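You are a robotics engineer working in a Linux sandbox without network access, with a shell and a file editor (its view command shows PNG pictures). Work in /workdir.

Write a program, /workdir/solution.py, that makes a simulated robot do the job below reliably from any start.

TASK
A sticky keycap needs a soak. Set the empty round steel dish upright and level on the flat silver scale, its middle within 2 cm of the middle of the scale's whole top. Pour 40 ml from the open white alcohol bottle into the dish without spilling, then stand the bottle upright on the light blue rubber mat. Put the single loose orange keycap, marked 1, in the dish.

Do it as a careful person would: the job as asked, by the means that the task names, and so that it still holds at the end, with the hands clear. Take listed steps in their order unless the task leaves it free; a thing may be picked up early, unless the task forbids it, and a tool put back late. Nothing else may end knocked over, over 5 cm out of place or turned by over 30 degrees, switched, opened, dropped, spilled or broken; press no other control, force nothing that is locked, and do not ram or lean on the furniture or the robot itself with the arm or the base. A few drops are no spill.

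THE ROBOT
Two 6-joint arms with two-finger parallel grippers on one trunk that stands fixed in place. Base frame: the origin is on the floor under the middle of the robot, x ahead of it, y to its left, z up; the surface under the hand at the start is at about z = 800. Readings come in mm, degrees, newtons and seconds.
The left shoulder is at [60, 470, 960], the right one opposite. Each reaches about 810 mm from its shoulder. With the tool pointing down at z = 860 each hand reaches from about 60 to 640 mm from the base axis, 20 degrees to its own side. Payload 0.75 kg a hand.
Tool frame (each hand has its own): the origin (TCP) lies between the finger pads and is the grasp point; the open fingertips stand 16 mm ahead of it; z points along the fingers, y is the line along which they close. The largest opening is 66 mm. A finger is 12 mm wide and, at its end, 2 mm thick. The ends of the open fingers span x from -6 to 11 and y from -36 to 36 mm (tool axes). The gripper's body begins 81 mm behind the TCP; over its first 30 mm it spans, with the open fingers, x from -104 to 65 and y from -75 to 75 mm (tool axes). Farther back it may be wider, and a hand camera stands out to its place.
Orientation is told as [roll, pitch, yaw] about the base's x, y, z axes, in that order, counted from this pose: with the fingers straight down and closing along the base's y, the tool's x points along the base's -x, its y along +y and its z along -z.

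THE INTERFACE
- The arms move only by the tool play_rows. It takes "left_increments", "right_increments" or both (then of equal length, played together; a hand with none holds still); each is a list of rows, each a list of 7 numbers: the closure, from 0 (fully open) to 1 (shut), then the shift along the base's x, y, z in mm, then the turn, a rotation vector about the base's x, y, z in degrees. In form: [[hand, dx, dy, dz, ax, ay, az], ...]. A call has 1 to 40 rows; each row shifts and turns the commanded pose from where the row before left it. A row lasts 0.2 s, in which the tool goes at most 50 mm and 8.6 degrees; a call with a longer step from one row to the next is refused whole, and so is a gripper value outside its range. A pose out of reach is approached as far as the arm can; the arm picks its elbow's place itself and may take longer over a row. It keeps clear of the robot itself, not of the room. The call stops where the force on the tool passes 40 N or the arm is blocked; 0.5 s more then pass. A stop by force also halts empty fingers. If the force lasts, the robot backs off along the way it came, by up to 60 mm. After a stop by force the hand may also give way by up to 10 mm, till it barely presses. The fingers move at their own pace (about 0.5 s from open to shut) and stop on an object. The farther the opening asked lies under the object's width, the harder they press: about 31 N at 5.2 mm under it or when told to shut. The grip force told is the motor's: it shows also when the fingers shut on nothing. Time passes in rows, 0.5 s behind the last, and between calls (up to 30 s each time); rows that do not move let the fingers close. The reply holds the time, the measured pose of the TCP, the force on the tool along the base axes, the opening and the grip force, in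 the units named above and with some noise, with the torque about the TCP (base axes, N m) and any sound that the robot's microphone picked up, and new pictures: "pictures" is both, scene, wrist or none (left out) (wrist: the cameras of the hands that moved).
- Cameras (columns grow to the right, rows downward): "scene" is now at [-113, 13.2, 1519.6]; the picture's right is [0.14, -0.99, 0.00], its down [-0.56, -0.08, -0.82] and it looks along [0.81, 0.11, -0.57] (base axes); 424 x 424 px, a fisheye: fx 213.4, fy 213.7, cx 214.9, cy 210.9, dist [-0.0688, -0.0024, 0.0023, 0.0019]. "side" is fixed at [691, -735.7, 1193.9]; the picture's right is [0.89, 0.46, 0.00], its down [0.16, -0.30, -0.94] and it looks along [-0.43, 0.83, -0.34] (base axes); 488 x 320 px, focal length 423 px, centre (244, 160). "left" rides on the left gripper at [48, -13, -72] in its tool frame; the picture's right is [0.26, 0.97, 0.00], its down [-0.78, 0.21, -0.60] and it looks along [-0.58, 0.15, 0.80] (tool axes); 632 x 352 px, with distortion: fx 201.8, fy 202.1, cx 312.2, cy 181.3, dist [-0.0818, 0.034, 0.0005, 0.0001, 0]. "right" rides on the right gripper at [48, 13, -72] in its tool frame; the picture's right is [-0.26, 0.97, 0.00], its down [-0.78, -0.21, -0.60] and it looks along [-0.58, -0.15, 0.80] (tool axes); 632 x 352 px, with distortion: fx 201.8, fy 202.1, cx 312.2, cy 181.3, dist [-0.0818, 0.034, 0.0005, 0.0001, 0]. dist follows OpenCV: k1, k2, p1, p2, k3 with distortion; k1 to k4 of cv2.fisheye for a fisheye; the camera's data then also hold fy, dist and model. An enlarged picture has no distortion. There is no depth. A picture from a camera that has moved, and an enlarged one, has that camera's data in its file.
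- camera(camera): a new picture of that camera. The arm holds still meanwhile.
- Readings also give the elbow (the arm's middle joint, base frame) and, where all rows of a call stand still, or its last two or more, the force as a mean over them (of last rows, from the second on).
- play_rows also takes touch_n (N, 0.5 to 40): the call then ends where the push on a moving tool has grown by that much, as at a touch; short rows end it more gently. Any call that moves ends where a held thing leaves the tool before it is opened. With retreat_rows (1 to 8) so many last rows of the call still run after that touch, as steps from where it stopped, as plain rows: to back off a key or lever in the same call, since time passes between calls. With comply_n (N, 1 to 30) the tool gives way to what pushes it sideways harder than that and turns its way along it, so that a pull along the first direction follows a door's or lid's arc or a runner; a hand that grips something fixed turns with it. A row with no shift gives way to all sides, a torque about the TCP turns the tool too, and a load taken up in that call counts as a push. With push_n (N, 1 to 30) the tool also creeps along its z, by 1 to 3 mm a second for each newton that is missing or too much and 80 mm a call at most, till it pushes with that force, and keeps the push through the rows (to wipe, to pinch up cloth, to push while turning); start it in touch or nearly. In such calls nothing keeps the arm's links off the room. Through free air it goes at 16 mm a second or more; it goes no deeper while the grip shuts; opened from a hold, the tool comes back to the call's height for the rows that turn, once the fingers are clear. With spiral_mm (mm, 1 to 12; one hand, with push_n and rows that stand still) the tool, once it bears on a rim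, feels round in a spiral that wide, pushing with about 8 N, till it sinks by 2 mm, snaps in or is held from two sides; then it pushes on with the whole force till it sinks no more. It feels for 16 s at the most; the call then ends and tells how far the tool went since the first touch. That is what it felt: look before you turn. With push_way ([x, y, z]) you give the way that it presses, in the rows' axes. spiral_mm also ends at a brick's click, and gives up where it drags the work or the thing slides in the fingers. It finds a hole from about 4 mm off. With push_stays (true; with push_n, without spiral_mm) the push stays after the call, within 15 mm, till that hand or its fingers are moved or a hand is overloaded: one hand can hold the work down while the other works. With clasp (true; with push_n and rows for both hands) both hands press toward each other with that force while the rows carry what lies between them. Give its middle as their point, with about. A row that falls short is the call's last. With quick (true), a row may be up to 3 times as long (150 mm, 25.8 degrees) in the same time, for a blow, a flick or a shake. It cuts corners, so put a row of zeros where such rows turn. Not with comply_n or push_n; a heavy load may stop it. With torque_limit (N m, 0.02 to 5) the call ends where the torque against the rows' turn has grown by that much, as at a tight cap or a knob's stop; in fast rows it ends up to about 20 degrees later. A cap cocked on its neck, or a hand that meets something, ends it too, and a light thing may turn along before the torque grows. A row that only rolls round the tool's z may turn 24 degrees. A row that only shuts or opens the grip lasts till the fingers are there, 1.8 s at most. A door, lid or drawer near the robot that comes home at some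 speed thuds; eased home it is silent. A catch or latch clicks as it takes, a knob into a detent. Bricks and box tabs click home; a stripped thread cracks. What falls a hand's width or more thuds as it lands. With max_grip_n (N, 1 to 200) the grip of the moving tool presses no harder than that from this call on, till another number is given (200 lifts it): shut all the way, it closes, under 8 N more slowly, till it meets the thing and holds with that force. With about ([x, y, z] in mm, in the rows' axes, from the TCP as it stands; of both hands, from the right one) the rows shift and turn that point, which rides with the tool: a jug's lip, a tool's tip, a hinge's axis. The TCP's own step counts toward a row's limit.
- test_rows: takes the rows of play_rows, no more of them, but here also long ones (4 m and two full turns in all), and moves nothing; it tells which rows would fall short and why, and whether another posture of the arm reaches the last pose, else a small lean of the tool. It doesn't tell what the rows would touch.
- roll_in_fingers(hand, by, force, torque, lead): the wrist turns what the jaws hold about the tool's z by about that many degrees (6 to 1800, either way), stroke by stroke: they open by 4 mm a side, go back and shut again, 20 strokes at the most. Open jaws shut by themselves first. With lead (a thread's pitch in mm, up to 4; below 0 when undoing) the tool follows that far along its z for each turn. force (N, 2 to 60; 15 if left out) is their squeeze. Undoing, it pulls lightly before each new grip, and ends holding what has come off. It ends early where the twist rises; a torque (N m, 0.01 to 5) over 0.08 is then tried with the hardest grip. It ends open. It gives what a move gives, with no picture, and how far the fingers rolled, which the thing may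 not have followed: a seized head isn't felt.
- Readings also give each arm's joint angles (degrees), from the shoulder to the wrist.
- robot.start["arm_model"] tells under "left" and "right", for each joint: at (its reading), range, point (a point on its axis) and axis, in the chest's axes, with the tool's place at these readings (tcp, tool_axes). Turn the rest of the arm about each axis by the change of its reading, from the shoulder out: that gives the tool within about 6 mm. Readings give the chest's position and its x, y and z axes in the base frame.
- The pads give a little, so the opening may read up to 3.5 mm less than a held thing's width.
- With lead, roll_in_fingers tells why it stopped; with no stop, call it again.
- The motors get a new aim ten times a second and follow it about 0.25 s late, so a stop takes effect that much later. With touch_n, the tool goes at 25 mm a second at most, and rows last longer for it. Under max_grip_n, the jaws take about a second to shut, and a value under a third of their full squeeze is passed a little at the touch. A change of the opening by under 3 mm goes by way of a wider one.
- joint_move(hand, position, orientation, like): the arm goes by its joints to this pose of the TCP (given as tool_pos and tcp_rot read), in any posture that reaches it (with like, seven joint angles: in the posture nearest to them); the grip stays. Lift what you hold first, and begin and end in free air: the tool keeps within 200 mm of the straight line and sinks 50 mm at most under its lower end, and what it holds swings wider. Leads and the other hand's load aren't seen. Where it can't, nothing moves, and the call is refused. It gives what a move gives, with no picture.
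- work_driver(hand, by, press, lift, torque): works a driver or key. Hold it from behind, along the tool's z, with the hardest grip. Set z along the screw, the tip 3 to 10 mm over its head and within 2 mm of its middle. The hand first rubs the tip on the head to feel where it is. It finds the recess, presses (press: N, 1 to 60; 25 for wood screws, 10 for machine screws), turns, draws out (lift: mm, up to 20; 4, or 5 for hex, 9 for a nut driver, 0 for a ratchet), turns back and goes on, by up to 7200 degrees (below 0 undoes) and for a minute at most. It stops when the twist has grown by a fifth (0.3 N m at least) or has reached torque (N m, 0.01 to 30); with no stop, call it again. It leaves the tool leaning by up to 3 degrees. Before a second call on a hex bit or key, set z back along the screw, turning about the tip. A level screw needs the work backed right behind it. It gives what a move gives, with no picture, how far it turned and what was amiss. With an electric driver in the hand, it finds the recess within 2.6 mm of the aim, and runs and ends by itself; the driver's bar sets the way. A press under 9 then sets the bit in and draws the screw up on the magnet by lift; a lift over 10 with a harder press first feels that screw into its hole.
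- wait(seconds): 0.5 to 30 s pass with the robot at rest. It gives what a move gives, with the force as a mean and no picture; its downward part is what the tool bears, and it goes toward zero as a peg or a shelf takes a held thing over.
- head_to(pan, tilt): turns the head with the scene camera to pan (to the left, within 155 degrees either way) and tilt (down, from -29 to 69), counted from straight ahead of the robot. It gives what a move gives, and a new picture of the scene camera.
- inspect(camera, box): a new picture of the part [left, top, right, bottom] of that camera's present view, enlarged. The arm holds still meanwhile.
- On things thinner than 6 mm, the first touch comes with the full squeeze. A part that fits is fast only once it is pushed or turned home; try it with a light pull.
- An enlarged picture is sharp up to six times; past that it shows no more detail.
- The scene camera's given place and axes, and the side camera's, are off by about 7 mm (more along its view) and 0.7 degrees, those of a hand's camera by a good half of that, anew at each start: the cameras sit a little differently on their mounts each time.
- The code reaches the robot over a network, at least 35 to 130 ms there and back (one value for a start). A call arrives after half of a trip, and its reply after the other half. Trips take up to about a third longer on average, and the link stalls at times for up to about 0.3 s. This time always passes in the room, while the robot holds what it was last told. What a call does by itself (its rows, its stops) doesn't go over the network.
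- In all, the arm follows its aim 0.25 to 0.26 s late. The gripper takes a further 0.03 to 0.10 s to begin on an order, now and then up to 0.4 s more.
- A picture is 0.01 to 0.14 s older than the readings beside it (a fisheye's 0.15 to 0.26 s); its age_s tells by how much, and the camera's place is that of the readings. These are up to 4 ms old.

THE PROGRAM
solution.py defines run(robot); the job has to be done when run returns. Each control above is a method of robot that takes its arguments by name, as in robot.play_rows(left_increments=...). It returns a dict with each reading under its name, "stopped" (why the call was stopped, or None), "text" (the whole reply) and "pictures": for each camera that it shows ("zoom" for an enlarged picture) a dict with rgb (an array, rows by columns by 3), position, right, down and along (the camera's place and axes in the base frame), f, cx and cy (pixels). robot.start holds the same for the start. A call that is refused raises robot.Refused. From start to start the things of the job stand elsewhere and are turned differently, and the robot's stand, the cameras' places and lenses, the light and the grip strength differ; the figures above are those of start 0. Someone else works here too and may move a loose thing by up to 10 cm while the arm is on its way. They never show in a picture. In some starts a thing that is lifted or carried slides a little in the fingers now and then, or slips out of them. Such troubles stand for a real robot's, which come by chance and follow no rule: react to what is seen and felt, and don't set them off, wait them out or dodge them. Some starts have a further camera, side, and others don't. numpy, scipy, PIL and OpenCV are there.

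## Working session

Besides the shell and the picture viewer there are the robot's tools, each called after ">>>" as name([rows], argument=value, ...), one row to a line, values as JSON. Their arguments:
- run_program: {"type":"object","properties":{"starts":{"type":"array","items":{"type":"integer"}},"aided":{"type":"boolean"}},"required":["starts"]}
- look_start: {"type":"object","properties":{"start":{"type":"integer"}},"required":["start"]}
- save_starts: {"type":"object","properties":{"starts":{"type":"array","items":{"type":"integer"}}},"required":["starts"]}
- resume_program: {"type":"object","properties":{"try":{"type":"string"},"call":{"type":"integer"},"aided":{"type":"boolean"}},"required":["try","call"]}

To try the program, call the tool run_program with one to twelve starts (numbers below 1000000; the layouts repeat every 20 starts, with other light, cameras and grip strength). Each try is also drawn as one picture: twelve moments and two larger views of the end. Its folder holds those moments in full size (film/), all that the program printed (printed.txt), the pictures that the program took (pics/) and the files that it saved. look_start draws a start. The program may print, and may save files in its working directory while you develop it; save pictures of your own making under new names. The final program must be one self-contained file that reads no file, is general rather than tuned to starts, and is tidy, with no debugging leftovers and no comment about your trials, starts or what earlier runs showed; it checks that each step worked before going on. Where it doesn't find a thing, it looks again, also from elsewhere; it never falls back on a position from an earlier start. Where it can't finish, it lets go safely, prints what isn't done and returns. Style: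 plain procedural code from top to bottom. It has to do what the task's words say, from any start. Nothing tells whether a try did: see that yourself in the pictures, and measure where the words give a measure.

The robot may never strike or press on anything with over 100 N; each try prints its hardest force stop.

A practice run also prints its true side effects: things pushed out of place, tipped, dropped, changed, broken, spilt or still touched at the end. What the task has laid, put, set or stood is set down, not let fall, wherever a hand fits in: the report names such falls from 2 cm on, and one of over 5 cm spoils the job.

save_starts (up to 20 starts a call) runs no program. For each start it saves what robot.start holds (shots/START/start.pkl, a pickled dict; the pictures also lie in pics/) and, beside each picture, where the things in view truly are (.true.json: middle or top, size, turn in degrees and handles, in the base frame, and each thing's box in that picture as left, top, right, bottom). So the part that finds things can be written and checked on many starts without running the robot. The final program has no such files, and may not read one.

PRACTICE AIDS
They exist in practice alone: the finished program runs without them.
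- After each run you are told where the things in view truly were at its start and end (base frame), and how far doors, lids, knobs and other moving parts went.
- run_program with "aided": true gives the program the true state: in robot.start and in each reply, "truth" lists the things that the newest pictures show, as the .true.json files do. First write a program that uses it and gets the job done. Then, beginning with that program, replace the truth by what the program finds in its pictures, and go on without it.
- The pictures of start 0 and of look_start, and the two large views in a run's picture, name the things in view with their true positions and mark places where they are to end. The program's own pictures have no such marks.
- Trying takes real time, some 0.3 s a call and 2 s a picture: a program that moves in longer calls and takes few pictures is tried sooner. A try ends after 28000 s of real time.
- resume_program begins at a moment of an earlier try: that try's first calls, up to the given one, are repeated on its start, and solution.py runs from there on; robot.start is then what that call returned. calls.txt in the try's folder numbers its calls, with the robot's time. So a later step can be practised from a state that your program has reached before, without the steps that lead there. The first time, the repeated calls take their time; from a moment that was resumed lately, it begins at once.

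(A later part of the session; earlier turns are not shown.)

```bash
cd /workdir; ls -R runs/002_start0; cat runs/002_start0/calls.txt; head -60 runs/002_start0/printed.txt | cut -c1-300; python3 - <<'E'
import cv2,glob,numpy as np
fs=sorted(glob.glob('runs/002_start0/pics/*zoom*.png'))
ims=[cv2.resize(cv2.imread(f),(424,424)) for f in fs]
print([cv2.imread(f).shape for f in fs])
cv2.imwrite('dev/m.png',np.vstack([np.hstack(ims[j*3:j*3+3]) for j in range(3)]))
E
```

```text
runs/002_start0:
calls.txt
film
film.png
pics
printed.txt
solution.py

runs/002_start0/film:
00_0s.png
01_0s.png
02_0s.png
03_4s.png
04_4s.png
05_4s.png
06_4s.png
07_4s.png
08_4s.png
09_4s.png
10_4s.png
11_4s.png

runs/002_start0/pics:
000_left.json
000_left.png
000_right.json
000_right.png
000_scene.json
000_scene.png
000_side.json
000_side.png
002_scene.json
002_scene.png
003_zoom.json
003_zoom.png
004_zoom.json
004_zoom.png
005_zoom.json
005_zoom.png
006_zoom.json
006_zoom.png
007_zoom.json
007_zoom.png
008_zoom.json
008_zoom.png
009_zoom.json
009_zoom.png
010_zoom.json
010_zoom.png
011_zoom.json
011_zoom.png
1 2.3 s play_rows
2 3.6 s head_to
3 3.6 s inspect
4 3.7 s inspect
5 3.8 s inspect
6 3.9 s inspect
7 4.0 s inspect
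8 4.1 s inspect
9 4.1 s inspect
10 4.2 s inspect
11 4.3 s inspect
['Refused', 'start']
time: 2.3
left_tool_pos: [332.3, 419.4, 1170.4]
left_tcp_rot: [0.4, 1.8, 0.0]
left_wrist_force: [-0.4, -0.1, -9.5]
left_wrist_torque: [0.05, -0.42, 0.1]
left_gripper_width: 66.0
left_gripper_force: 0.0
left_joint angles: [10.5, -10.9, 0.0, 80.6, 0.0, 112.2, 10.5]
left_elbow: [61.8, 470.0, 1266.2]
right_tool_pos: [346.6, -330.1, 1151.3]
right_tcp_rot: [-0.6, 1.7, 0.0]
right_wrist_force: [0.5, 0.6, -9.3]
right_wrist_torque: [0.06, -0.34, 0.0]
right_gripper_width: 66.0
right_gripper_force: 0.1
right_joint angles: [25.9, -4.1, 0.0, 77.1, 0.2, 108.8, 25.9]
right_elbow: [94.0, -453.1, 1263.1]
left joints allow a turn about the tool's z of: [180.0, -160.0]
right joints allow a turn about the tool's z of: [150.0, -200.0]
chest position: [-0.1, -0.3, 960.2]
chest axes: [[1.0, 0.0, 0.0], [0.0, 1.0, 0.0], [0.0, 0.0, 1.0]]
head pan, tilt: [8.0, 34.7]
time: 3.6
left_tool_pos: [331.4, 419.9, 1171.6]
left_tcp_rot: [0.2, 1.6, 0.0]
left_wrist_force: [4.5, -2.1, -0.8]
left_wrist_torque: [0.13, 0.1, 0.05]
left_gripper_width: 66.0
left_gripper_force: 0.1
left_joint angles: [10.4, -11.1, 0.0, 80.5, 0.1, 112.2, 10.4]
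left_elbow: [61.0, 470.1, 1266.0]
right_tool_pos: [346.7, -330.9, 1152.2]
right_tcp_rot: [-0.6, 1.6, 0.0]
right_wrist_force: [0.4, 1.3, -8.8]
right_wrist_torque: [0.07, -0.35, -0.03]
right_gripper_width: 66.0
right_gripper_force: 0.0
right_joint angles: [25.7, -4.1, 0.0, 77.0, 0.2, 108.9, 25.8]
right_elbow: [94.0, -453.1, 1263.1]
chest position: [-0.1, -0.3, 960.2]
chest axes: [[1.0, 0.0, 0.0], [0.0, 1.0, 0.0], [0.0, 0.0, 1.0]]
head pan, tilt: [0.1, 52.0]
parts scale 5.82 times; it has an f, cx and cy of its own {'position': array([-1.268e+02,  1.000e-01,  1.493e+03]), 'right': array([ 0.0011, -1.    ,  0.    ]), 'down': array([-0.7879, -0.0009, -0.6159]), 'along': array([ 6.159e-01,  7.000e-04, -7.879e-01]), 'f': 1241.4, 'cx': 321.9, 'cy': 143.2, 'a
rinsing dish 7.41 times; it has an f, cx and cy of its own {'position': array([-1.268e+02,  1.000e-01,  1.493e+03]), 'right': array([ 0.0011, -1.    ,  0.    ]), 'down': array([-0.7879, -0.0009, -0.6158]), 'along': array([ 6.158e-01,  7.000e-04, -7.879e-01]), 'f': 1581.7, 'cx': 813.3, 'cy': -9.6, 'a
alcohol bottle 7.41 times; it has an f, cx and cy of its own {'position': array([-1.268e+02,  1.000e-01,  1.493e+03]), 'right': array([ 0.0011, -1.    ,  0.    ]), 'down': array([-0.7879, -0.0009, -0.6158]), 'along': array([ 6.158e-01,  7.000e-04, -7.879e-01]), 'f': 1581.7, 'cx': 89.3, 'cy': 249.0, 
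number keycap 7.41 times; it has an f, cx and cy of its own {'position': array([-1.268e+02,  1.000e-01,  1.493e+03]), 'right': array([ 0.0011, -1.    ,  0.    ]), 'down': array([-0.7879, -0.0009, -0.6158]), 'along': array([ 6.158e-01,  7.000e-04, -7.879e-01]), 'f': 1581.7, 'cx': -176.1, 'cy': 85.7, 
silicone mat 3.90 times; it has an f, cx and cy of its own {'position': array([-1.268e+02,  1.000e-01,  1.493e+03]), 'right': array([ 0.0011, -1.    ,  0.    ]), 'down': array([-0.7879, -0.0009, -0.6158]), 'along': array([ 6.158e-01,  7.000e-04, -7.879e-01]), 'f': 832.0, 'cx': 211.3, 'cy': 340.9, 'a
parts scale tare button 7.41 times; it has an f, cx and cy of its own {'position': array([-1.268e+02,  1.000e-01,  1.493e+03]), 'right': array([ 0.0011, -1.    ,  0.    ]), 'down': array([-0.7879, -0.0009, -0.6158]), 'along': array([ 6.158e-01,  7.000e-04, -7.879e-01]), 'f': 1581.7, 'cx': 249.5, 'cy
1.91 times; it has an f, cx and cy of its own {'position': array([-1.268e+02,  1.000e-01,  1.493e+03]), 'right': array([ 0.0011, -1.    ,  0.    ]), 'down': array([-0.7879, -0.0009, -0.6158]), 'along': array([ 6.158e-01,  7.000e-04, -7.879e-01]), 'f': 407.5, 'cx': 211.6, 'cy': 249.7, 'age_s': 0.189,
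[{'name': 'rinsing dish', 'centre': [269.0, 287.0, 815.0], 'size': [72.0, 70.0, 31.0], 'yaw': -34.0, 'tilt': 0, 'foot_top_z': [800.0, 831.0]}, {'name': 'parts scale pan', 'top': [368.0, 70.0, 818.0], 'size': [146.0, 140.0], 'yaw': -90.0}, {'name': 'alcohol bottle', 'centre': [384.0, -64.0, 864.0], '
[(424, 424, 3), (424, 424, 3), (424, 424, 3), (424, 424, 3), (424, 424, 3), (424, 424, 3), (424, 424, 3), (320, 488, 3), (320, 488, 3)]
```

View /workdir/dev/m.png

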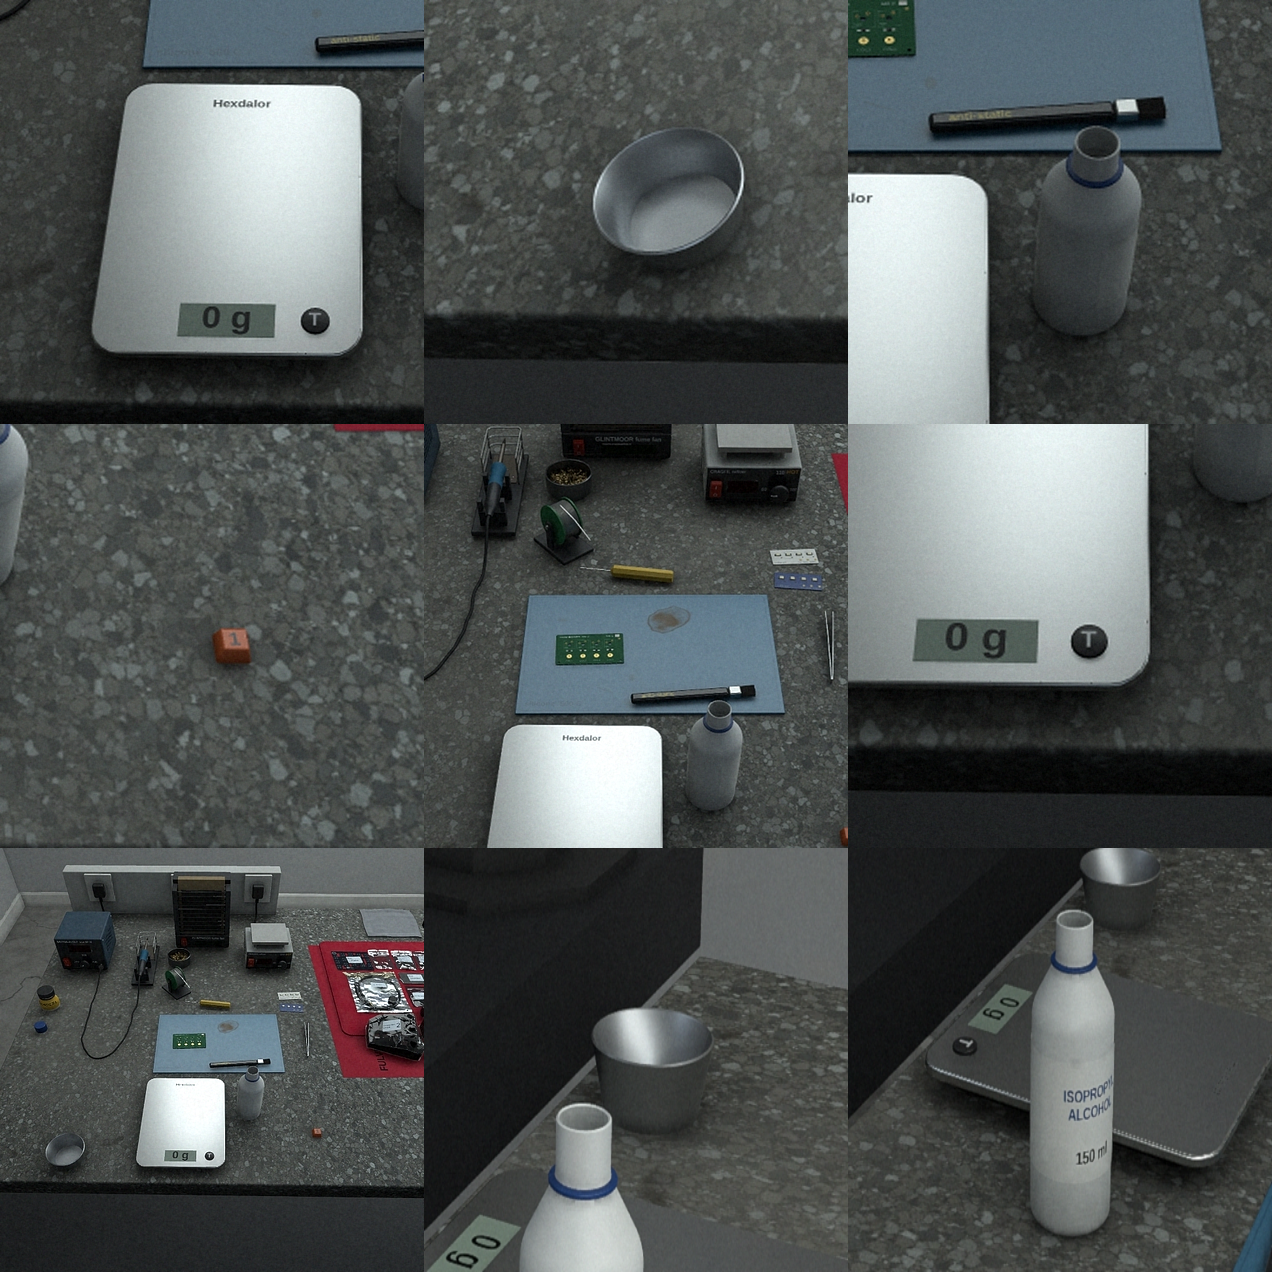

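```bash
cd /workdir; cat > dev/lib0.py <<'E'
import numpy as np, cv2, json, pickle
from scipy.spatial.transform import Rotation as Rot
np.set_printoptions(precision=1,suppress=True,linewidth=200)
DOWN=np.diag([-1.,1.,-1.])
SH={'left':np.array([60.,470,960]),'right':np.array([60.,-470,960])}
def rv(v): return Rot.from_rotvec(np.array(v,float),degrees=True).as_matrix()
def vr(R): return Rot.from_matrix(R).as_rotvec(degrees=True)
def pose(r,h): return np.array(r[h+'_tool_pos'],float),Rot.from_euler('xyz',r[h+'_tcp_rot'],degrees=True).as_matrix()@DOWN
def aim(az,lean,roll=0):
    return rv([0,0,az])@rv([0,-lean,0])@rv([0,0,roll])@DOWN
def azim(h,p): return np.degrees(np.arctan2(p[1]-SH[h][1],p[0]-SH[h][0]))
def proj(p, P):
    d=np.array(P,float)-p['position']; v=np.array([d@p['right'],d@p['down'],d@p['along']])
    if p.get('model')=='fisheye':
        r=np.hypot(v[0],v[1]); t=np.arctan2(r,v[2]); k=p['dist']
        td=t*(1+k[0]*t**2+k[1]*t**4+k[2]*t**6+k[3]*t**8)
        return p['cx']+p['f']*td*v[0]/r, p['cy']+p['fy']*td*v[1]/r
    return p['cx']+p['f']*v[0]/v[2], p['cy']+p['f']*v[1]/v[2]
class S: pass
def go(robot,h,p,R,g=0,step=30,turn=7,tail=1,**k):
    p0,R0=S.cmd[h]
    d=np.array(p,float)-p0; w=vr(R@R0.T)
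    n=int(max(1,np.ceil(np.linalg.norm(d)/step),np.ceil(np.linalg.norm(w)/turn)))
    rows=[[g]+list(d/n)+list(w/n)]*n+[[g,0,0,0,0,0,0]]*tail
    while rows:
        r=robot.play_rows(**{h+'_increments':rows[:40]},**k); rows=rows[40:]
    S.cmd[h]=(np.array(p,float),R); S.r=r
    q,Q=pose(r,h)
    print(h,'t',r['time'],'cmd',np.array(p),'err',q-p,vr(Q@R.T),'F',r[h+'_wrist_force'],'w',r[h+'_gripper_width'],'j',r[h+'_joint angles'],r['stopped'])
    return r
def begin(robot):
    S.cmd={h:pose(robot.start,h) for h in SH}; S.r=robot.start; S.log=[]
def zoom(robot,cam,p,P,h):
    u,v=proj(p,P)
    return robot.inspect(camera=cam,box=[int(u-h),int(v-h),int(u+h),int(v+h)])['pictures']['zoom']
E
cat > dev/exp1.py <<'E'
def run(robot):
    begin(robot)
    go(robot,'left',[250,480,1120],aim(0,0))
    go(robot,'right',[250,-480,1120],aim(0,0))
    p=robot.head_to(pan=0,tilt=52)['pictures']['scene']
    out={'tiles':[],'views':[],'scene':p,'start':robot.start}
    for x in (300,540):
        for y in (-330,-110,110,330):
            out['tiles'].append(zoom(robot,'scene',p,[x,y,800],36))
    def shot(h):
        r=robot.camera(camera=h)
        out['views'].append((h,S.r,r['pictures'][h]))
    for P,lean in [([330,-300,1000],0),([330,-300,900],0),([330,-300,850],0),([330,-300,850],30),([330,-300,870],55),([420,-200,900],55),([420,-200,1000],55),([350,70,1000],30),([560,-50,1000],55),([330,-300,1000],0)]:
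        go(robot,'right',P,aim(azim('right',P),lean)); shot('right')
        if 'side' in robot.start['pictures'] and P[2] in (870,) : zoom(robot,'side',robot.start['pictures']['side'],np.array(P)+[-30,-30,50],110)
    go(robot,'right',[330,-200,1050],aim(30,0))
    zoom(robot,'side',robot.start['pictures']['side'],[330,-200,1080],90)
    go(robot,'right',[330,-200,1050],aim(-60,0))
    zoom(robot,'side',robot.start['pictures']['side'],[330,-200,1080],90)
    for g in (0.3,0.6,1):
        go(robot,'right',[330,-200,1050],aim(-60,0),g=g,tail=3); shot('right')
    zoom(robot,'side',robot.start['pictures']['side'],[330,-200,1080],90)
    for P,lean in [([330,300,1000],0),([330,300,900],0),([400,300,860],0),([400,300,900],0),([350,70,900],0),([350,70,1000],0)]:
        go(robot,'left',P,aim(azim('left',P),lean)); shot('left')
    pickle.dump(out,open('data.pkl','wb'))
E
cat dev/lib0.py dev/exp1.py > solution.py
```

```text
(no output)
```

>>> run_program(starts=[0,2])

```text
start 0: the program crashed; ended at 16 s after 22 calls; force stops 0; side effects: none; picture: runs/003_start0/film.png
truly, at the start (base frame, mm): rinsing dish middle [269.0, 287.0, 815.0], turned -34.0 degrees; parts scale pan top [368.0, 70.0, 818.0], turned -90.0 degrees; alcohol bottle middle [384.0, -64.0, 864.0], turned 58.0 degrees; silicone mat middle [590.0, 0.0, 801.0], turned -89.0 degrees; number keycap middle [330.0, -200.0, 804.0], turned -90.0 degrees; dish top [269.0, 287.0, 804.0], turned -34.0 degrees; parts scale tare button middle [264.0, 15.0, 819.0], slid to -0.0 (shut 0.0, open 2.0); parts scale middle [350.0, 70.0, 809.0], turned -90.0 degrees; board brush middle [515.0, -50.0, 807.0], turned -84.0 degrees; pair of tweezers middle [600.0, -212.0, 804.0], turned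 -6.0 degrees; leg middle [592.0, -217.0, 804.0], turned to -0.0 degrees (shut 0.0, open 4.0); green row board middle [590.0, 70.0, 805.0], turned -87.0 degrees
truly, at the end (base frame, mm): rinsing dish middle [269.0, 287.0, 815.0], turned -34.0 degrees; parts scale pan top [368.0, 70.0, 818.0], turned -90.0 degrees; alcohol bottle middle [384.0, -64.0, 864.0], turned 58.0 degrees; silicone mat middle [590.0, 0.0, 801.0], turned -89.0 degrees; number keycap middle [330.0, -200.0, 804.0], turned -90.0 degrees; dish top [269.0, 287.0, 804.0], turned -34.0 degrees; leg middle [592.0, -217.0, 804.0], turned to -0.0 degrees (shut 0.0, open 4.0); pair of tweezers middle [600.0, -212.0, 804.0], turned -6.0 degrees; wrapped left keyboard case middle [594.0, -414.0, 827.0], turned -90.0 degrees; board brush middle [515.0, -50.0, 807.0], turned -84.0 degrees; parts scale tare button middle [264.0, 15.0, 819.0], slid to -0.0 (shut 0.0, open 2.0); wrapped right keyboard case middle [588.0, -546.0, 828.0], turned -90.0 degrees; parts scale middle [350.0, 70.0, 809.0], turned -90.0 degrees; led board middle [720.0, -190.0, 802.0], turned -95.0 degrees
truly, parts that move: parts scale tare button slides from 0 (shut) to 2 (open) mm: -0 at the start, -0 to -0 on the way, -0 at the end; leg turns from 0 (shut) to 4 (open) degrees: -0 at the start, -0 to -0 on the way, -0 at the end
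left t 2.4 cmd [ 250  480 1120] err [2.7 1.3 2.7] [-0.5 -0.1  0.1] F [9.7, 0.2, 7.1] w 66.0 j [-3.9, -29.9, 0.0, 105.9, 0.5, 104.0, -3.7] None
right t 6.0 cmd [ 250 -480 1120] err [2.  0.4 3.3] [0.8 0.3 0.1] F [6.5, 0.6, -0.2] w 66.0 j [-3.7, -29.8, 0.0, 105.7, 0.8, 104.5, -3.6] None
right t 10.3 cmd [ 330 -300 1000] err [-4.7 -2.6  7.3] [ 0.7  0.7 -0.6] F [-10.3, -7.8, -4.9] w 66.0 j [31.6, -7.4, 0.0, 108.6, 1.0, 79.0, -0.2] None
right t 12.0 cmd [ 330 -300  900] err [-0.6  0.2 11.6] [ 1.2 -0.2 -0.2] F [1.1, 0.6, 6.1] w 66.0 j [31.7, -0.7, 0.0, 120.6, 1.0, 59.3, -0.8] None
right t 13.2 cmd [ 330 -300  850] err [ 0.  -0.3 10.7] [ 1.1 -0.3  0. ] F [2.1, 2.9, 6.9] w 66.0 j [31.7, 5.2, 0.0, 124.8, 1.0, 49.3, -1.3] None
right t 15.2 cmd [ 330 -300  850] err [-3.  -2.4  3.2] [0.3 1.  0.6] F [8.7, 6.1, -4.7] w 66.0 j [31.2, -5.0, 0.0, 147.1, 10.2, 8.7, -11.2] None
right t 16.2 cmd [ 330 -300  870] err [ -2.5  -2.  -12.7] [-10.7  17.7   0.4] F [10.9, 8.6, -3.8] w 66.0 j [31.6, -6.2, 0.0, 150.1, 23.9, 2.0, -24.5] None
Traceback (most recent call last):
  File "solution.py", line 50, in run
    if 'side' in robot.start['pictures'] and P[2] in (870,) : zoom(robot,'side',robot.start['pictures']['side'],np.array(P)+[-30,-30,50],110)
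                                                              ~~~~^^^^^^^^^^^^^^^^^^^^^^^^^^^^^^^^^^^^^^^^^^^^^^^^^^^^^^^^^^^^^^^^^^^^^^^^^^^
  File "solution.py", line 35, in zoom
    return robot.inspect(camera=cam,box=[int(u-h),int(v-h),int(u+h),int(v+h)])['pictures']['zoom']
           ~~~~~~~~~~~~~^^^^^^^^^^^^^^^^^^^^^^^^^^^^^^^^^^^^^^^^^^^^^^^^^^^^^^
Refused: 321 is not a number from 0 to 320

start 2: the program crashed; ended at 30 s after 34 calls; force stops 0; side effects: none; picture: runs/003_start2/film.png
truly, at the start (base frame, mm): rinsing dish middle [253.0, 344.0, 815.0], turned 18.0 degrees; parts scale pan top [368.0, 70.0, 818.0], turned -90.0 degrees; alcohol bottle middle [268.0, -244.0, 864.0], turned 173.0 degrees; silicone mat middle [590.0, 0.0, 801.0], turned -89.0 degrees; number keycap middle [330.0, -200.0, 804.0], turned -90.0 degrees; dish top [253.0, 344.0, 804.0], turned 18.0 degrees; parts scale tare button middle [264.0, 15.0, 819.0], slid to -0.0 (shut 0.0, open 2.0); parts scale middle [350.0, 70.0, 809.0], turned -90.0 degrees; board brush middle [515.0, -50.0, 807.0], turned -84.0 degrees; green row board middle [590.0, 70.0, 805.0], turned -87.0 degrees; pair of tweezers middle [600.0, -213.0, 804.0], turned -6.0 degrees; leg middle [592.0, -217.0, 804.0], turned to -0.0 degrees (shut 0.0, open 4.0); solder wire dispenser middle [728.0, 30.0, 807.0], turned 82.0 degrees
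truly, at the end (base frame, mm): rinsing dish middle [253.0, 344.0, 815.0], turned 18.0 degrees; parts scale pan top [368.0, 70.0, 818.0], turned -90.0 degrees; alcohol bottle middle [268.0, -242.0, 864.0], turned 179.0 degrees; silicone mat middle [590.0, 0.0, 801.0], turned -89.0 degrees; number keycap middle [330.0, -200.0, 804.0], turned -90.0 degrees; dish top [253.0, 344.0, 804.0], turned 18.0 degrees; parts scale tare button middle [264.0, 15.0, 819.0], slid to -0.0 (shut 0.0, open 2.0); board brush middle [515.0, -50.0, 807.0], turned -84.0 degrees; leg middle [592.0, -217.0, 804.0], turned to -0.0 degrees (shut 0.0, open 4.0); pair of tweezers middle [600.0, -213.0, 804.0], turned -6.0 degrees; parts scale middle [350.0, 70.0, 809.0], turned -90.0 degrees; wrapped left keyboard case middle [594.0, -414.0, 827.0], turned -90.0 degrees; green row board middle [590.0, 70.0, 805.0], turned -87.0 degrees
truly, parts that move: parts scale tare button slides from 0 (shut) to 2 (open) mm: -0 at the start, -0 to -0 on the way, -0 at the end; leg turns from 0 (shut) to 4 (open) degrees: -0 at the start, -0 to -0 on the way, -0 at the end; solder spool turns from 0 (shut) to 360 (open) degrees: 0 at the start, 0 to 0 on the way, 0 at the end
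-0.3 -4.   8.4] [ 1.1  0.5 -0.6] F [-10.2, -6.2, -3.0] w 66.1 j [30.9, -7.1, 0.0, 108.0, 1.2, 79.1, -1.0] None
right t 12.3 cmd [ 330 -300  900] err [-0.8 -0.5 11.3] [ 1.3  0.1 -0.1] F [1.0, 0.6, 6.3] w 66.1 j [31.5, -0.6, 0.0, 120.5, 1.2, 59.5, -1.3] None
right t 13.5 cmd [ 330 -300  850] err [ 0.4  2.5 10.9] [1.3 0.1 0. ] F [1.5, 0.0, 6.2] w 66.1 j [31.9, 5.6, 0.0, 124.2, 1.4, 49.7, -1.3] None
right t 15.3 cmd [ 330 -300  850] err [ 9.9  5.3 23.2] [ 4.6 -0.9 -3.6] F [10.1, 3.4, 25.6] w 66.1 j [31.0, -7.1, 0.0, 145.6, 11.7, 8.5, -7.7] None
right t 16.3 cmd [ 330 -300  870] err [9.9 4.9 8.3] [-5.1 16.5 -3.8] F [12.4, -1.6, 19.3] w 66.1 j [31.5, -8.6, 0.0, 148.8, 28.4, 1.7, -23.2] None
right t 18.3 cmd [ 420 -200  900] err [  1.3  -2.9 -13.5] [-11.1  16.3   0.4] F [-8.8, -7.6, 0.5] w 66.1 j [35.8, 9.3, 0.0, 121.6, 6.4, 13.9, -6.8] None
right t 19.9 cmd [ 420 -200 1000] err [ -1.    0.2 -23.7] [-12.2  17.6   0.5] F [1.4, -0.7, -8.5] w 66.1 j [36.5, 0.6, 0.0, 112.3, 2.1, 33.6, -1.9] None
right t 22.5 cmd [ 350   70 1000] err [  6.9 -16.  -14.3] [-16.    9.7  -1.3] F [-5.8, -12.5, -1.6] w 66.1 j [60.2, 54.7, 0.0, 16.5, 0.8, 97.6, 0.0] None
right t 25.4 cmd [ 560  -50 1000] err [  4.2 -14.9 -35.6] [-12.1  16.8  -0.4] F [20.9, 16.0, 1.1] w 66.1 j [38.2, 39.1, 0.0, 55.9, 2.4, 50.7, -1.7] None
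right t 28.6 cmd [ 330 -300 1000] err [  4.   -9.6 -14. ] [-9.5 16.6 -1.5] F [12.4, 7.6, -1.1] w 66.1 j [30.1, 6.4, 0.0, 98.4, 0.4, 94.3, -0.7] None
right t 30.2 cmd [ 330 -200 1050] err [  2.9 -12.5  -7.8] [-9.1 15.7 -1.1] F [-11.0, -10.9, -6.4] w 66.1 j [41.4, 15.1, 0.0, 75.3, 3.9, 107.3, 13.0] None
Traceback (most recent call last):
  File "solution.py", line 52, in run
    zoom(robot,'side',robot.start['pictures']['side'],[330,-200,1080],90)
    ~~~~^^^^^^^^^^^^^^^^^^^^^^^^^^^^^^^^^^^^^^^^^^^^^^^^^^^^^^^^^^^^^^^^^
  File "solution.py", line 35, in zoom
    return robot.inspect(camera=cam,box=[int(u-h),int(v-h),int(u+h),int(v+h)])['pictures']['zoom']
           ~~~~~~~~~~~~~^^^^^^^^^^^^^^^^^^^^^^^^^^^^^^^^^^^^^^^^^^^^^^^^^^^^^^
Refused: -5 is not a number from 0 to 320
```

```bash
cd /workdir; python3 - <<'E'
s=open('dev/lib0.py').read()
s=s.replace("""    return robot.inspect(camera=cam,box=[int(u-h),int(v-h),int(u+h),int(v+h)])""","""    H,W=p['rgb'].shape[:2]; u=np.clip(u,h,W-h); v=np.clip(v,h,H-h)
    return robot.inspect(camera=cam,box=[int(u-h),int(v-h),int(u+h),int(v+h)])""")
open('dev/lib0.py','w').write(s)
s=open('dev/exp1.py').read()
s=s.replace("([330,-300,850],30),([330,-300,870],55),([420,-200,900],55),([420,-200,1000],55)","([330,-300,860],25),([420,-250,900],45),([420,-250,1000],45)").replace("([560,-50,1000],55)","([560,-50,1000],50)").replace("P[2] in (870,)","P[0]==420 and P[2]==900")
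open('dev/exp1.py','w').write(s)
E
cat dev/lib0.py dev/exp1.py > solution.py
```

```text
(no output)
```

>>> run_program(starts=[0,1])

```text
start 0: the program ran to its end; ended at 49 s after 53 calls; force stops 0; side effects: none; picture: runs/004_start0/film.png
truly, at the start (base frame, mm): rinsing dish middle [269.0, 287.0, 815.0], turned -34.0 degrees; parts scale pan top [368.0, 70.0, 818.0], turned -90.0 degrees; alcohol bottle middle [384.0, -64.0, 864.0], turned 58.0 degrees; silicone mat middle [590.0, 0.0, 801.0], turned -89.0 degrees; number keycap middle [330.0, -200.0, 804.0], turned -90.0 degrees; dish top [269.0, 287.0, 804.0], turned -34.0 degrees; parts scale tare button middle [264.0, 15.0, 819.0], slid to -0.0 (shut 0.0, open 2.0); parts scale middle [350.0, 70.0, 809.0], turned -90.0 degrees; board brush middle [515.0, -50.0, 807.0], turned -84.0 degrees; pair of tweezers middle [600.0, -212.0, 804.0], turned -6.0 degrees; leg middle [592.0, -217.0, 804.0], turned to -0.0 degrees (shut 0.0, open 4.0); green row board middle [590.0, 70.0, 805.0], turned -87.0 degrees
truly, at the end (base frame, mm): rinsing dish middle [269.0, 287.0, 815.0], turned -34.0 degrees; parts scale pan top [368.0, 70.0, 818.0], turned -90.0 degrees; alcohol bottle middle [384.0, -64.0, 864.0], turned 58.0 degrees; silicone mat middle [590.0, 0.0, 801.0], turned -89.0 degrees; number keycap middle [330.0, -200.0, 804.0], turned -90.0 degrees; dish top [269.0, 287.0, 804.0], turned -34.0 degrees; parts scale middle [350.0, 70.0, 809.0], turned -90.0 degrees; parts scale tare button middle [264.0, 15.0, 819.0], slid to -0.0 (shut 0.0, open 2.0); board brush middle [515.0, -50.0, 807.0], turned -84.0 degrees; green row board middle [590.0, 70.0, 805.0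], turned -87.0 degrees; leg middle [592.0, -217.0, 804.0], turned to -0.0 degrees (shut 0.0, open 4.0); pair of tweezers middle [600.0, -212.0, 804.0], turned -6.0 degrees; solder wire dispenser middle [728.0, 30.0, 807.0], turned 82.0 degrees; wrapped left keyboard case middle [594.0, -414.0, 827.0], turned -90.0 degrees; iron lead middle [677.0, 282.0, 807.0]
truly, parts that move: parts scale tare button slides from 0 (shut) to 2 (open) mm: -0 at the start, -0 to -0 on the way, -0 at the end; leg turns from 0 (shut) to 4 (open) degrees: -0 at the start, -0 to -0 on the way, -0 at the end; solder spool turns from 0 (shut) to 360 (open) degrees: 0 at the start, 0 to 0 on the way, 0 at the end
 49.3, -1.3] None
right t 14.9 cmd [ 330 -300  860] err [-3.1 -1.8  3.2] [0.3 1.4 0.5] F [10.3, 8.2, -4.6] w 66.0 j [31.3, -5.8, 0.0, 142.6, 4.4, 19.2, -5.0] None
right t 16.5 cmd [ 420 -250  900] err [-11.   -5.4   3.8] [-0.6  1.4  0.8] F [-10.2, -5.0, 2.8] w 66.0 j [31.2, 0.0, 0.0, 134.8, 27.4, 2.0, -28.1] None
right t 18.7 cmd [ 420 -250 1000] err [-7.3 -5.  -8.6] [-0.9  2.5  0.8] F [0.9, 0.5, -10.3] w 66.0 j [30.7, -10.0, 0.0, 125.1, 3.9, 22.6, -4.4] None
right t 21.7 cmd [ 350   70 1000] err [-4.4 -7.  -1.3] [-0.7  1.2  0.1] F [-11.3, -20.4, -6.8] w 66.0 j [61.6, 31.8, 0.0, 60.1, 0.9, 59.4, -0.5] None
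right t 24.4 cmd [ 560  -50 1000] err [-9.9 -2.3 -2.6] [-0.8  1.7  0.8] F [-7.3, -4.7, 1.2] w 66.0 j [40.2, 29.9, 0.0, 71.6, 1.6, 30.4, -1.4] None
right t 27.7 cmd [ 330 -300 1000] err [-4.7  0.2  1. ] [0.1 1.7 0.1] F [10.9, 7.6, 1.0] w 66.0 j [32.1, -6.2, 0.0, 108.5, 1.0, 79.1, -0.4] None
right t 29.3 cmd [ 330 -200 1050] err [-5.6 -4.6  4.1] [ 0.2  1.  -0. ] F [-9.5, -11.1, -8.1] w 66.0 j [44.6, 3.3, 0.0, 87.1, 0.9, 90.2, 14.6] None
right t 32.9 cmd [ 330 -200 1050] err [-5.4 -1.7  2.3] [0.  0.1 0. ] F [3.0, 1.6, 1.6] w 66.0 j [45.3, 3.4, 0.0, 87.4, 0.2, 89.3, 105.2] None
right t 34.5 cmd [ 330 -200 1050] err [-5.7 -1.8  2.2] [-0.   0.1 -0.1] F [4.5, 5.1, 4.8] w 45.9 j [45.4, 3.4, 0.0, 87.4, 0.0, 89.4, 105.4] None
right t 36.0 cmd [ 330 -200 1050] err [-5.6 -1.6  1.9] [ 0.   0.  -0.1] F [8.3, 6.8, 6.2] w 26.1 j [45.4, 3.3, 0.0, 87.5, 0.0, 89.2, 105.4] None
right t 37.7 cmd [ 330 -200 1050] err [-5.9 -1.8  1.8] [-0.1  0.2 -0.1] F [5.2, 5.8, 4.6] w 0.0 j [45.4, 3.3, 0.0, 87.5, 0.0, 89.3, 105.4] None
left t 40.2 cmd [ 330  300 1000] err [-5.4  2.4 -0.9] [-0.4  0.7  0.3] F [-9.8, 7.0, -3.3] w 66.0 j [31.9, -7.1, 0.0, 109.9, 0.7, 77.7, -0.2] None
left t 41.9 cmd [330 300 900] err [-1.8 -0.2  5.3] [-0.8 -0.2  0.1] F [2.5, -1.1, 7.1] w 66.0 j [32.0, -0.1, 0.0, 121.2, 0.7, 58.3, -0.5] None
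left t 43.4 cmd [400 300 860] err [-7.5  1.5  0.5] [-0.3  0.7 -0.2] F [-12.6, 5.6, 2.0] w 66.0 j [26.5, 14.2, 0.0, 111.7, 0.7, 54.6, -0.7] None
left t 44.6 cmd [400 300 900] err [ -7.4   2.7 -11.7] [ 0.3  1.9 -0.1] F [-1.3, 0.7, -10.6] w 66.0 j [26.4, 12.0, 0.0, 108.8, 0.7, 61.1, -0.7] None
left t 47.1 cmd [350  70 900] err [-2.4  3.6 -1.1] [-0.2  0.9  0.6] F [-11.7, 17.2, -2.7] w 66.0 j [53.7, 30.8, 0.0, 76.4, 0.8, 73.2, 0.0] None
left t 48.7 cmd [ 350   70 1000] err [ -1.5   1.5 -21.1] [1.5 1.8 0.3] F [-1.3, 3.1, -9.1] w 66.0 j [53.9, 29.6, 0.0, 62.8, 0.6, 89.9, 0.0] None

start 1: the program ran to its end; ended at 50 s after 53 calls; force stops 0; side effects: none; picture: runs/004_start1/film.png
truly, at the start (base frame, mm): rinsing dish middle [251.0, 324.0, 815.0], turned 137.0 degrees; parts scale pan top [368.0, 120.0, 818.0], turned -90.0 degrees; alcohol bottle middle [260.0, -81.0, 864.0], turned -117.0 degrees; silicone mat middle [589.0, 18.0, 801.0], turned 88.0 degrees; number keycap middle [330.0, -150.0, 804.0], turned -90.0 degrees; dish top [251.0, 324.0, 804.0], turned 137.0 degrees; parts scale tare button middle [264.0, 65.0, 819.0], slid to -0.0 (shut 0.0, open 2.0); parts scale middle [350.0, 120.0, 809.0], turned -90.0 degrees; green row board middle [585.0, -52.0, 805.0], turned 90.0 degrees; pair of tweezers middle [600.0, -163.0, 804.0], turned -6.0 degrees; leg middle [592.0, -167.0, 804.0], turned to -0.0 degrees (shut 0.0, open 4.0); board brush middle [667.0, 63.0, 807.0], turned 93.0 degrees; led board middle [720.0, -140.0, 802.0], turned -95.0 degrees
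truly, at the end (base frame, mm): rinsing dish middle [251.0, 324.0, 815.0], turned 137.0 degrees; parts scale pan top [368.0, 120.0, 818.0], turned -90.0 degrees; alcohol bottle middle [260.0, -81.0, 864.0], turned -117.0 degrees; silicone mat middle [589.0, 18.0, 801.0], turned 88.0 degrees; number keycap middle [330.0, -150.0, 804.0], turned -90.0 degrees; dish top [251.0, 324.0, 804.0], turned 137.0 degrees; parts scale middle [350.0, 120.0, 809.0], turned -90.0 degrees; parts scale tare button middle [264.0, 65.0, 819.0], slid to -0.0 (shut 0.0, open 2.0); green row board middle [585.0, -52.0, 805.0], turned 90.0 degrees; board brush middle [667.0, 63.0, 807.0], turned 93.0 degrees; leg middle [592.0, -167.0, 804.0], turned to -0.0 degrees (shut 0.0, open 4.0); pair of tweezers middle [600.0, -163.0, 804.0], turned -6.0 degrees; wrapped left keyboard case middle [594.0, -364.0, 827.0], turned -90.0 degrees; solder wire dispenser middle [728.0, 80.0, 807.0], turned 82.0 degrees
truly, parts that move: parts scale tare button slides from 0 (shut) to 2 (open) mm: -0 at the start, -0 to -0 on the way, -0 at the end; leg turns from 0 (shut) to 4 (open) degrees: -0 at the start, -0 to -0 on the way, -0 at the end; solder spool turns from 0 (shut) to 360 (open) degrees: 0 at the start, 0 to 0 on the way, 0 at the end
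t t 15.4 cmd [ 330 -300  860] err [-3.  -1.1  3.4] [0.7 1.4 0.5] F [10.4, 8.4, -2.6] w 65.9 j [31.2, -5.8, 0.0, 142.7, 5.7, 19.1, -6.3] None
right t 17.3 cmd [ 420 -250  900] err [-13.5  -5.1   0.2] [-0.6  2.   0.9] F [-10.1, -6.1, 3.9] w 65.9 j [31.2, 0.2, 0.0, 135.1, 32.0, 2.1, -32.4] None
right t 19.5 cmd [ 420 -250 1000] err [-11.5  -4.6  -9.1] [-0.8  3.1  1. ] F [-0.8, 0.5, -11.3] w 65.9 j [30.9, -10.5, 0.0, 125.4, 4.5, 23.1, -4.6] None
right t 22.6 cmd [ 350   70 1000] err [-7.2 -9.6 -0.2] [-1.   1.9  0.3] F [-11.9, -22.7, -6.7] w 65.9 j [61.5, 31.3, 0.0, 60.5, 1.4, 60.1, -0.6] None
right t 25.3 cmd [ 560  -50 1000] err [-12.   -4.   -4.7] [-0.9  2.2  0.9] F [-15.1, -12.0, -1.8] w 65.9 j [40.1, 29.6, 0.0, 72.3, 2.1, 30.5, -1.9] None
right t 28.6 cmd [ 330 -300 1000] err [-4.9 -1.9  2. ] [ 0.3  2.  -0.1] F [11.9, 9.5, 2.3] w 65.9 j [31.6, -6.3, 0.0, 108.5, 1.3, 79.4, -0.8] None
right t 30.3 cmd [ 330 -200 1050] err [-9.2 -8.   3.3] [ 0.1  1.7 -0.1] F [-9.4, -11.8, -8.6] w 65.9 j [44.5, 2.7, 0.0, 88.0, 1.2, 90.5, 14.6] None
right t 33.8 cmd [ 330 -200 1050] err [-5.8 -3.2  1.2] [ 0.2  0.1 -0.2] F [6.6, 5.1, 4.8] w 65.9 j [45.2, 3.0, 0.0, 88.0, 0.3, 88.9, 105.3] None
right t 35.4 cmd [ 330 -200 1050] err [-6.2 -3.4  0.7] [ 0.1  0.2 -0.2] F [7.6, 5.9, 4.5] w 45.9 j [45.2, 3.0, 0.0, 88.2, 0.3, 88.8, 105.3] None
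right t 37.1 cmd [ 330 -200 1050] err [-6.3 -3.4  0.5] [ 0.1  0.2 -0.1] F [4.8, 4.9, 4.1] w 25.9 j [45.2, 3.0, 0.0, 88.2, 0.3, 88.8, 105.3] None
right t 38.8 cmd [ 330 -200 1050] err [-6.5 -3.4  0.4] [ 0.1  0.2 -0.1] F [5.9, 4.4, 4.2] w 0.0 j [45.2, 3.0, 0.0, 88.3, 0.3, 88.8, 105.3] None
left t 41.4 cmd [ 330  300 1000] err [-5.3  3.5  2.1] [-0.1  0.6  0.3] F [-10.2, 7.8, -3.1] w 65.9 j [31.9, -7.3, 0.0, 109.4, 0.4, 78.3, -0.1] None
left t 43.1 cmd [330 300 900] err [-2.2  2.1  6.6] [-0.6 -0.1  0.1] F [1.1, -1.6, 7.5] w 65.9 j [31.9, -0.5, 0.0, 121.3, 0.4, 58.7, -0.5] None
left t 44.6 cmd [400 300 860] err [-7.6  2.5  1.8] [-0.6  0.6 -0.2] F [-11.8, 5.5, 2.2] w 65.9 j [26.4, 13.9, 0.0, 111.8, 0.9, 54.6, -1.0] None
left t 45.9 cmd [400 300 900] err [ -8.3   2.9 -11.7] [ 0.1  2.1 -0.1] F [0.0, -0.8, -10.4] w 65.9 j [26.3, 11.9, 0.0, 108.8, 0.9, 61.2, -0.9] None
left t 48.4 cmd [350  70 900] err [-2.3  5.7  0.1] [-0.3  0.7  0.3] F [-12.1, 16.5, -2.8] w 65.9 j [53.6, 30.2, 0.0, 77.1, 0.7, 72.9, -0.4] None
left t 50.0 cmd [ 350   70 1000] err [ -2.    0.9 -21.8] [ 1.7  2.1 -0. ] F [0.8, -0.2, -9.1] w 65.9 j [53.9, 30.0, 0.0, 62.3, 0.7, 90.3, -0.3] None
```

```bash
cd /workdir; ls runs/004_start0 runs/004_start0/pics | grep -v json | tr '\n' ' '; python3 - <<'E'
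import cv2,glob,numpy as np
fs=sorted(glob.glob('runs/004_start0/pics/*zoom*.png'))[8:]
ims=[cv2.imread(f) for f in fs]
ims=[(255*(i/255.)**0.55).astype(np.uint8) for i in ims]
cv2.imwrite('dev/m.png',cv2.resize(np.vstack([np.hstack(ims[j*2:j*2+2]) for j in range(2)]),None,fx=1.3,fy=1.3))
fs=sorted(glob.glob('runs/004_start0/pics/*right*.png'))
ims=[cv2.imread(fs[i]) for i in (1,3,5,8,12,13)]
cv2.imwrite('dev/m2.png',np.vstack([np.hstack(ims[j*2:j*2+2]) for j in range(3)]))
E
```

```text
runs/004_start0: calls.txt data.pkl film film.png pics printed.txt solution.py  runs/004_start0/pics: 000_left.png 000_right.png 000_scene.png 000_side.png 004_scene.png 005_zoom.png 006_zoom.png 007_zoom.png 008_zoom.png 009_zoom.png 010_zoom.png 011_zoom.png 012_zoom.png 014_right.png 016_right.png 019_right.png 021_right.png 023_right.png 024_zoom.png 027_right.png 029_right.png 032_right.png 034_right.png 036_zoom.png 039_zoom.png 041_right.png 043_right.png 045_right.png 046_zoom.png 049_left.png 051_left.png 053_left.png 055_left.png 058_left.png 060_left.png Traceback (most recent call last):
  File "<stdin>", line 7, in <module>
IndexError: list index out of range
```

View /workdir/dev/m.png

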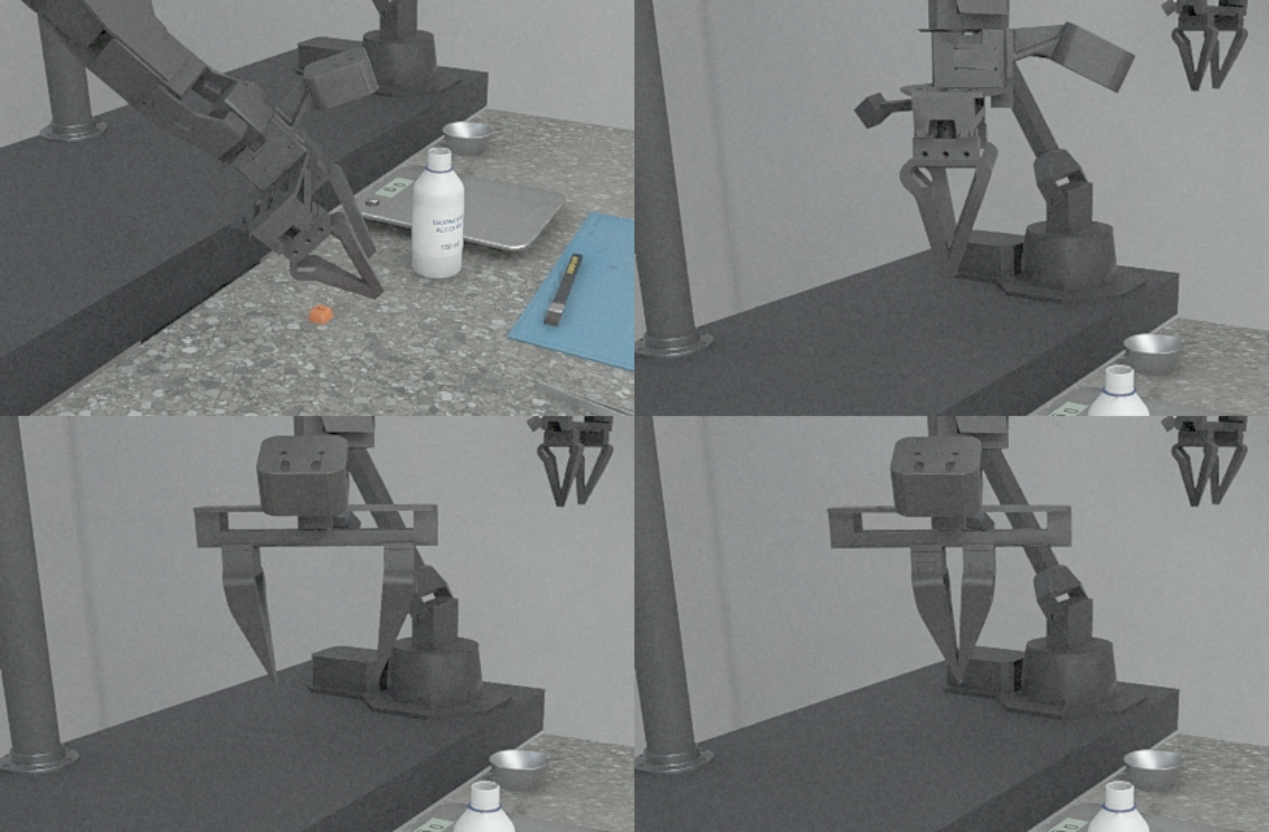

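View /workdir/dev/m2.png

```text
The path /workdir/dev/m2.png does not exist. Please provide a valid path.
```

```bash
cd /workdir; python3 - <<'E'
import cv2,glob,numpy as np
fs=sorted(glob.glob('runs/004_start0/pics/*right*.png'))
ims=[cv2.imread(fs[i]) for i in (1,3,5,8,11,12)]
cv2.imwrite('dev/m2.png',np.vstack([np.hstack(ims[j*2:j*2+2]) for j in range(3)]))
E
```

```text
(no output)
```

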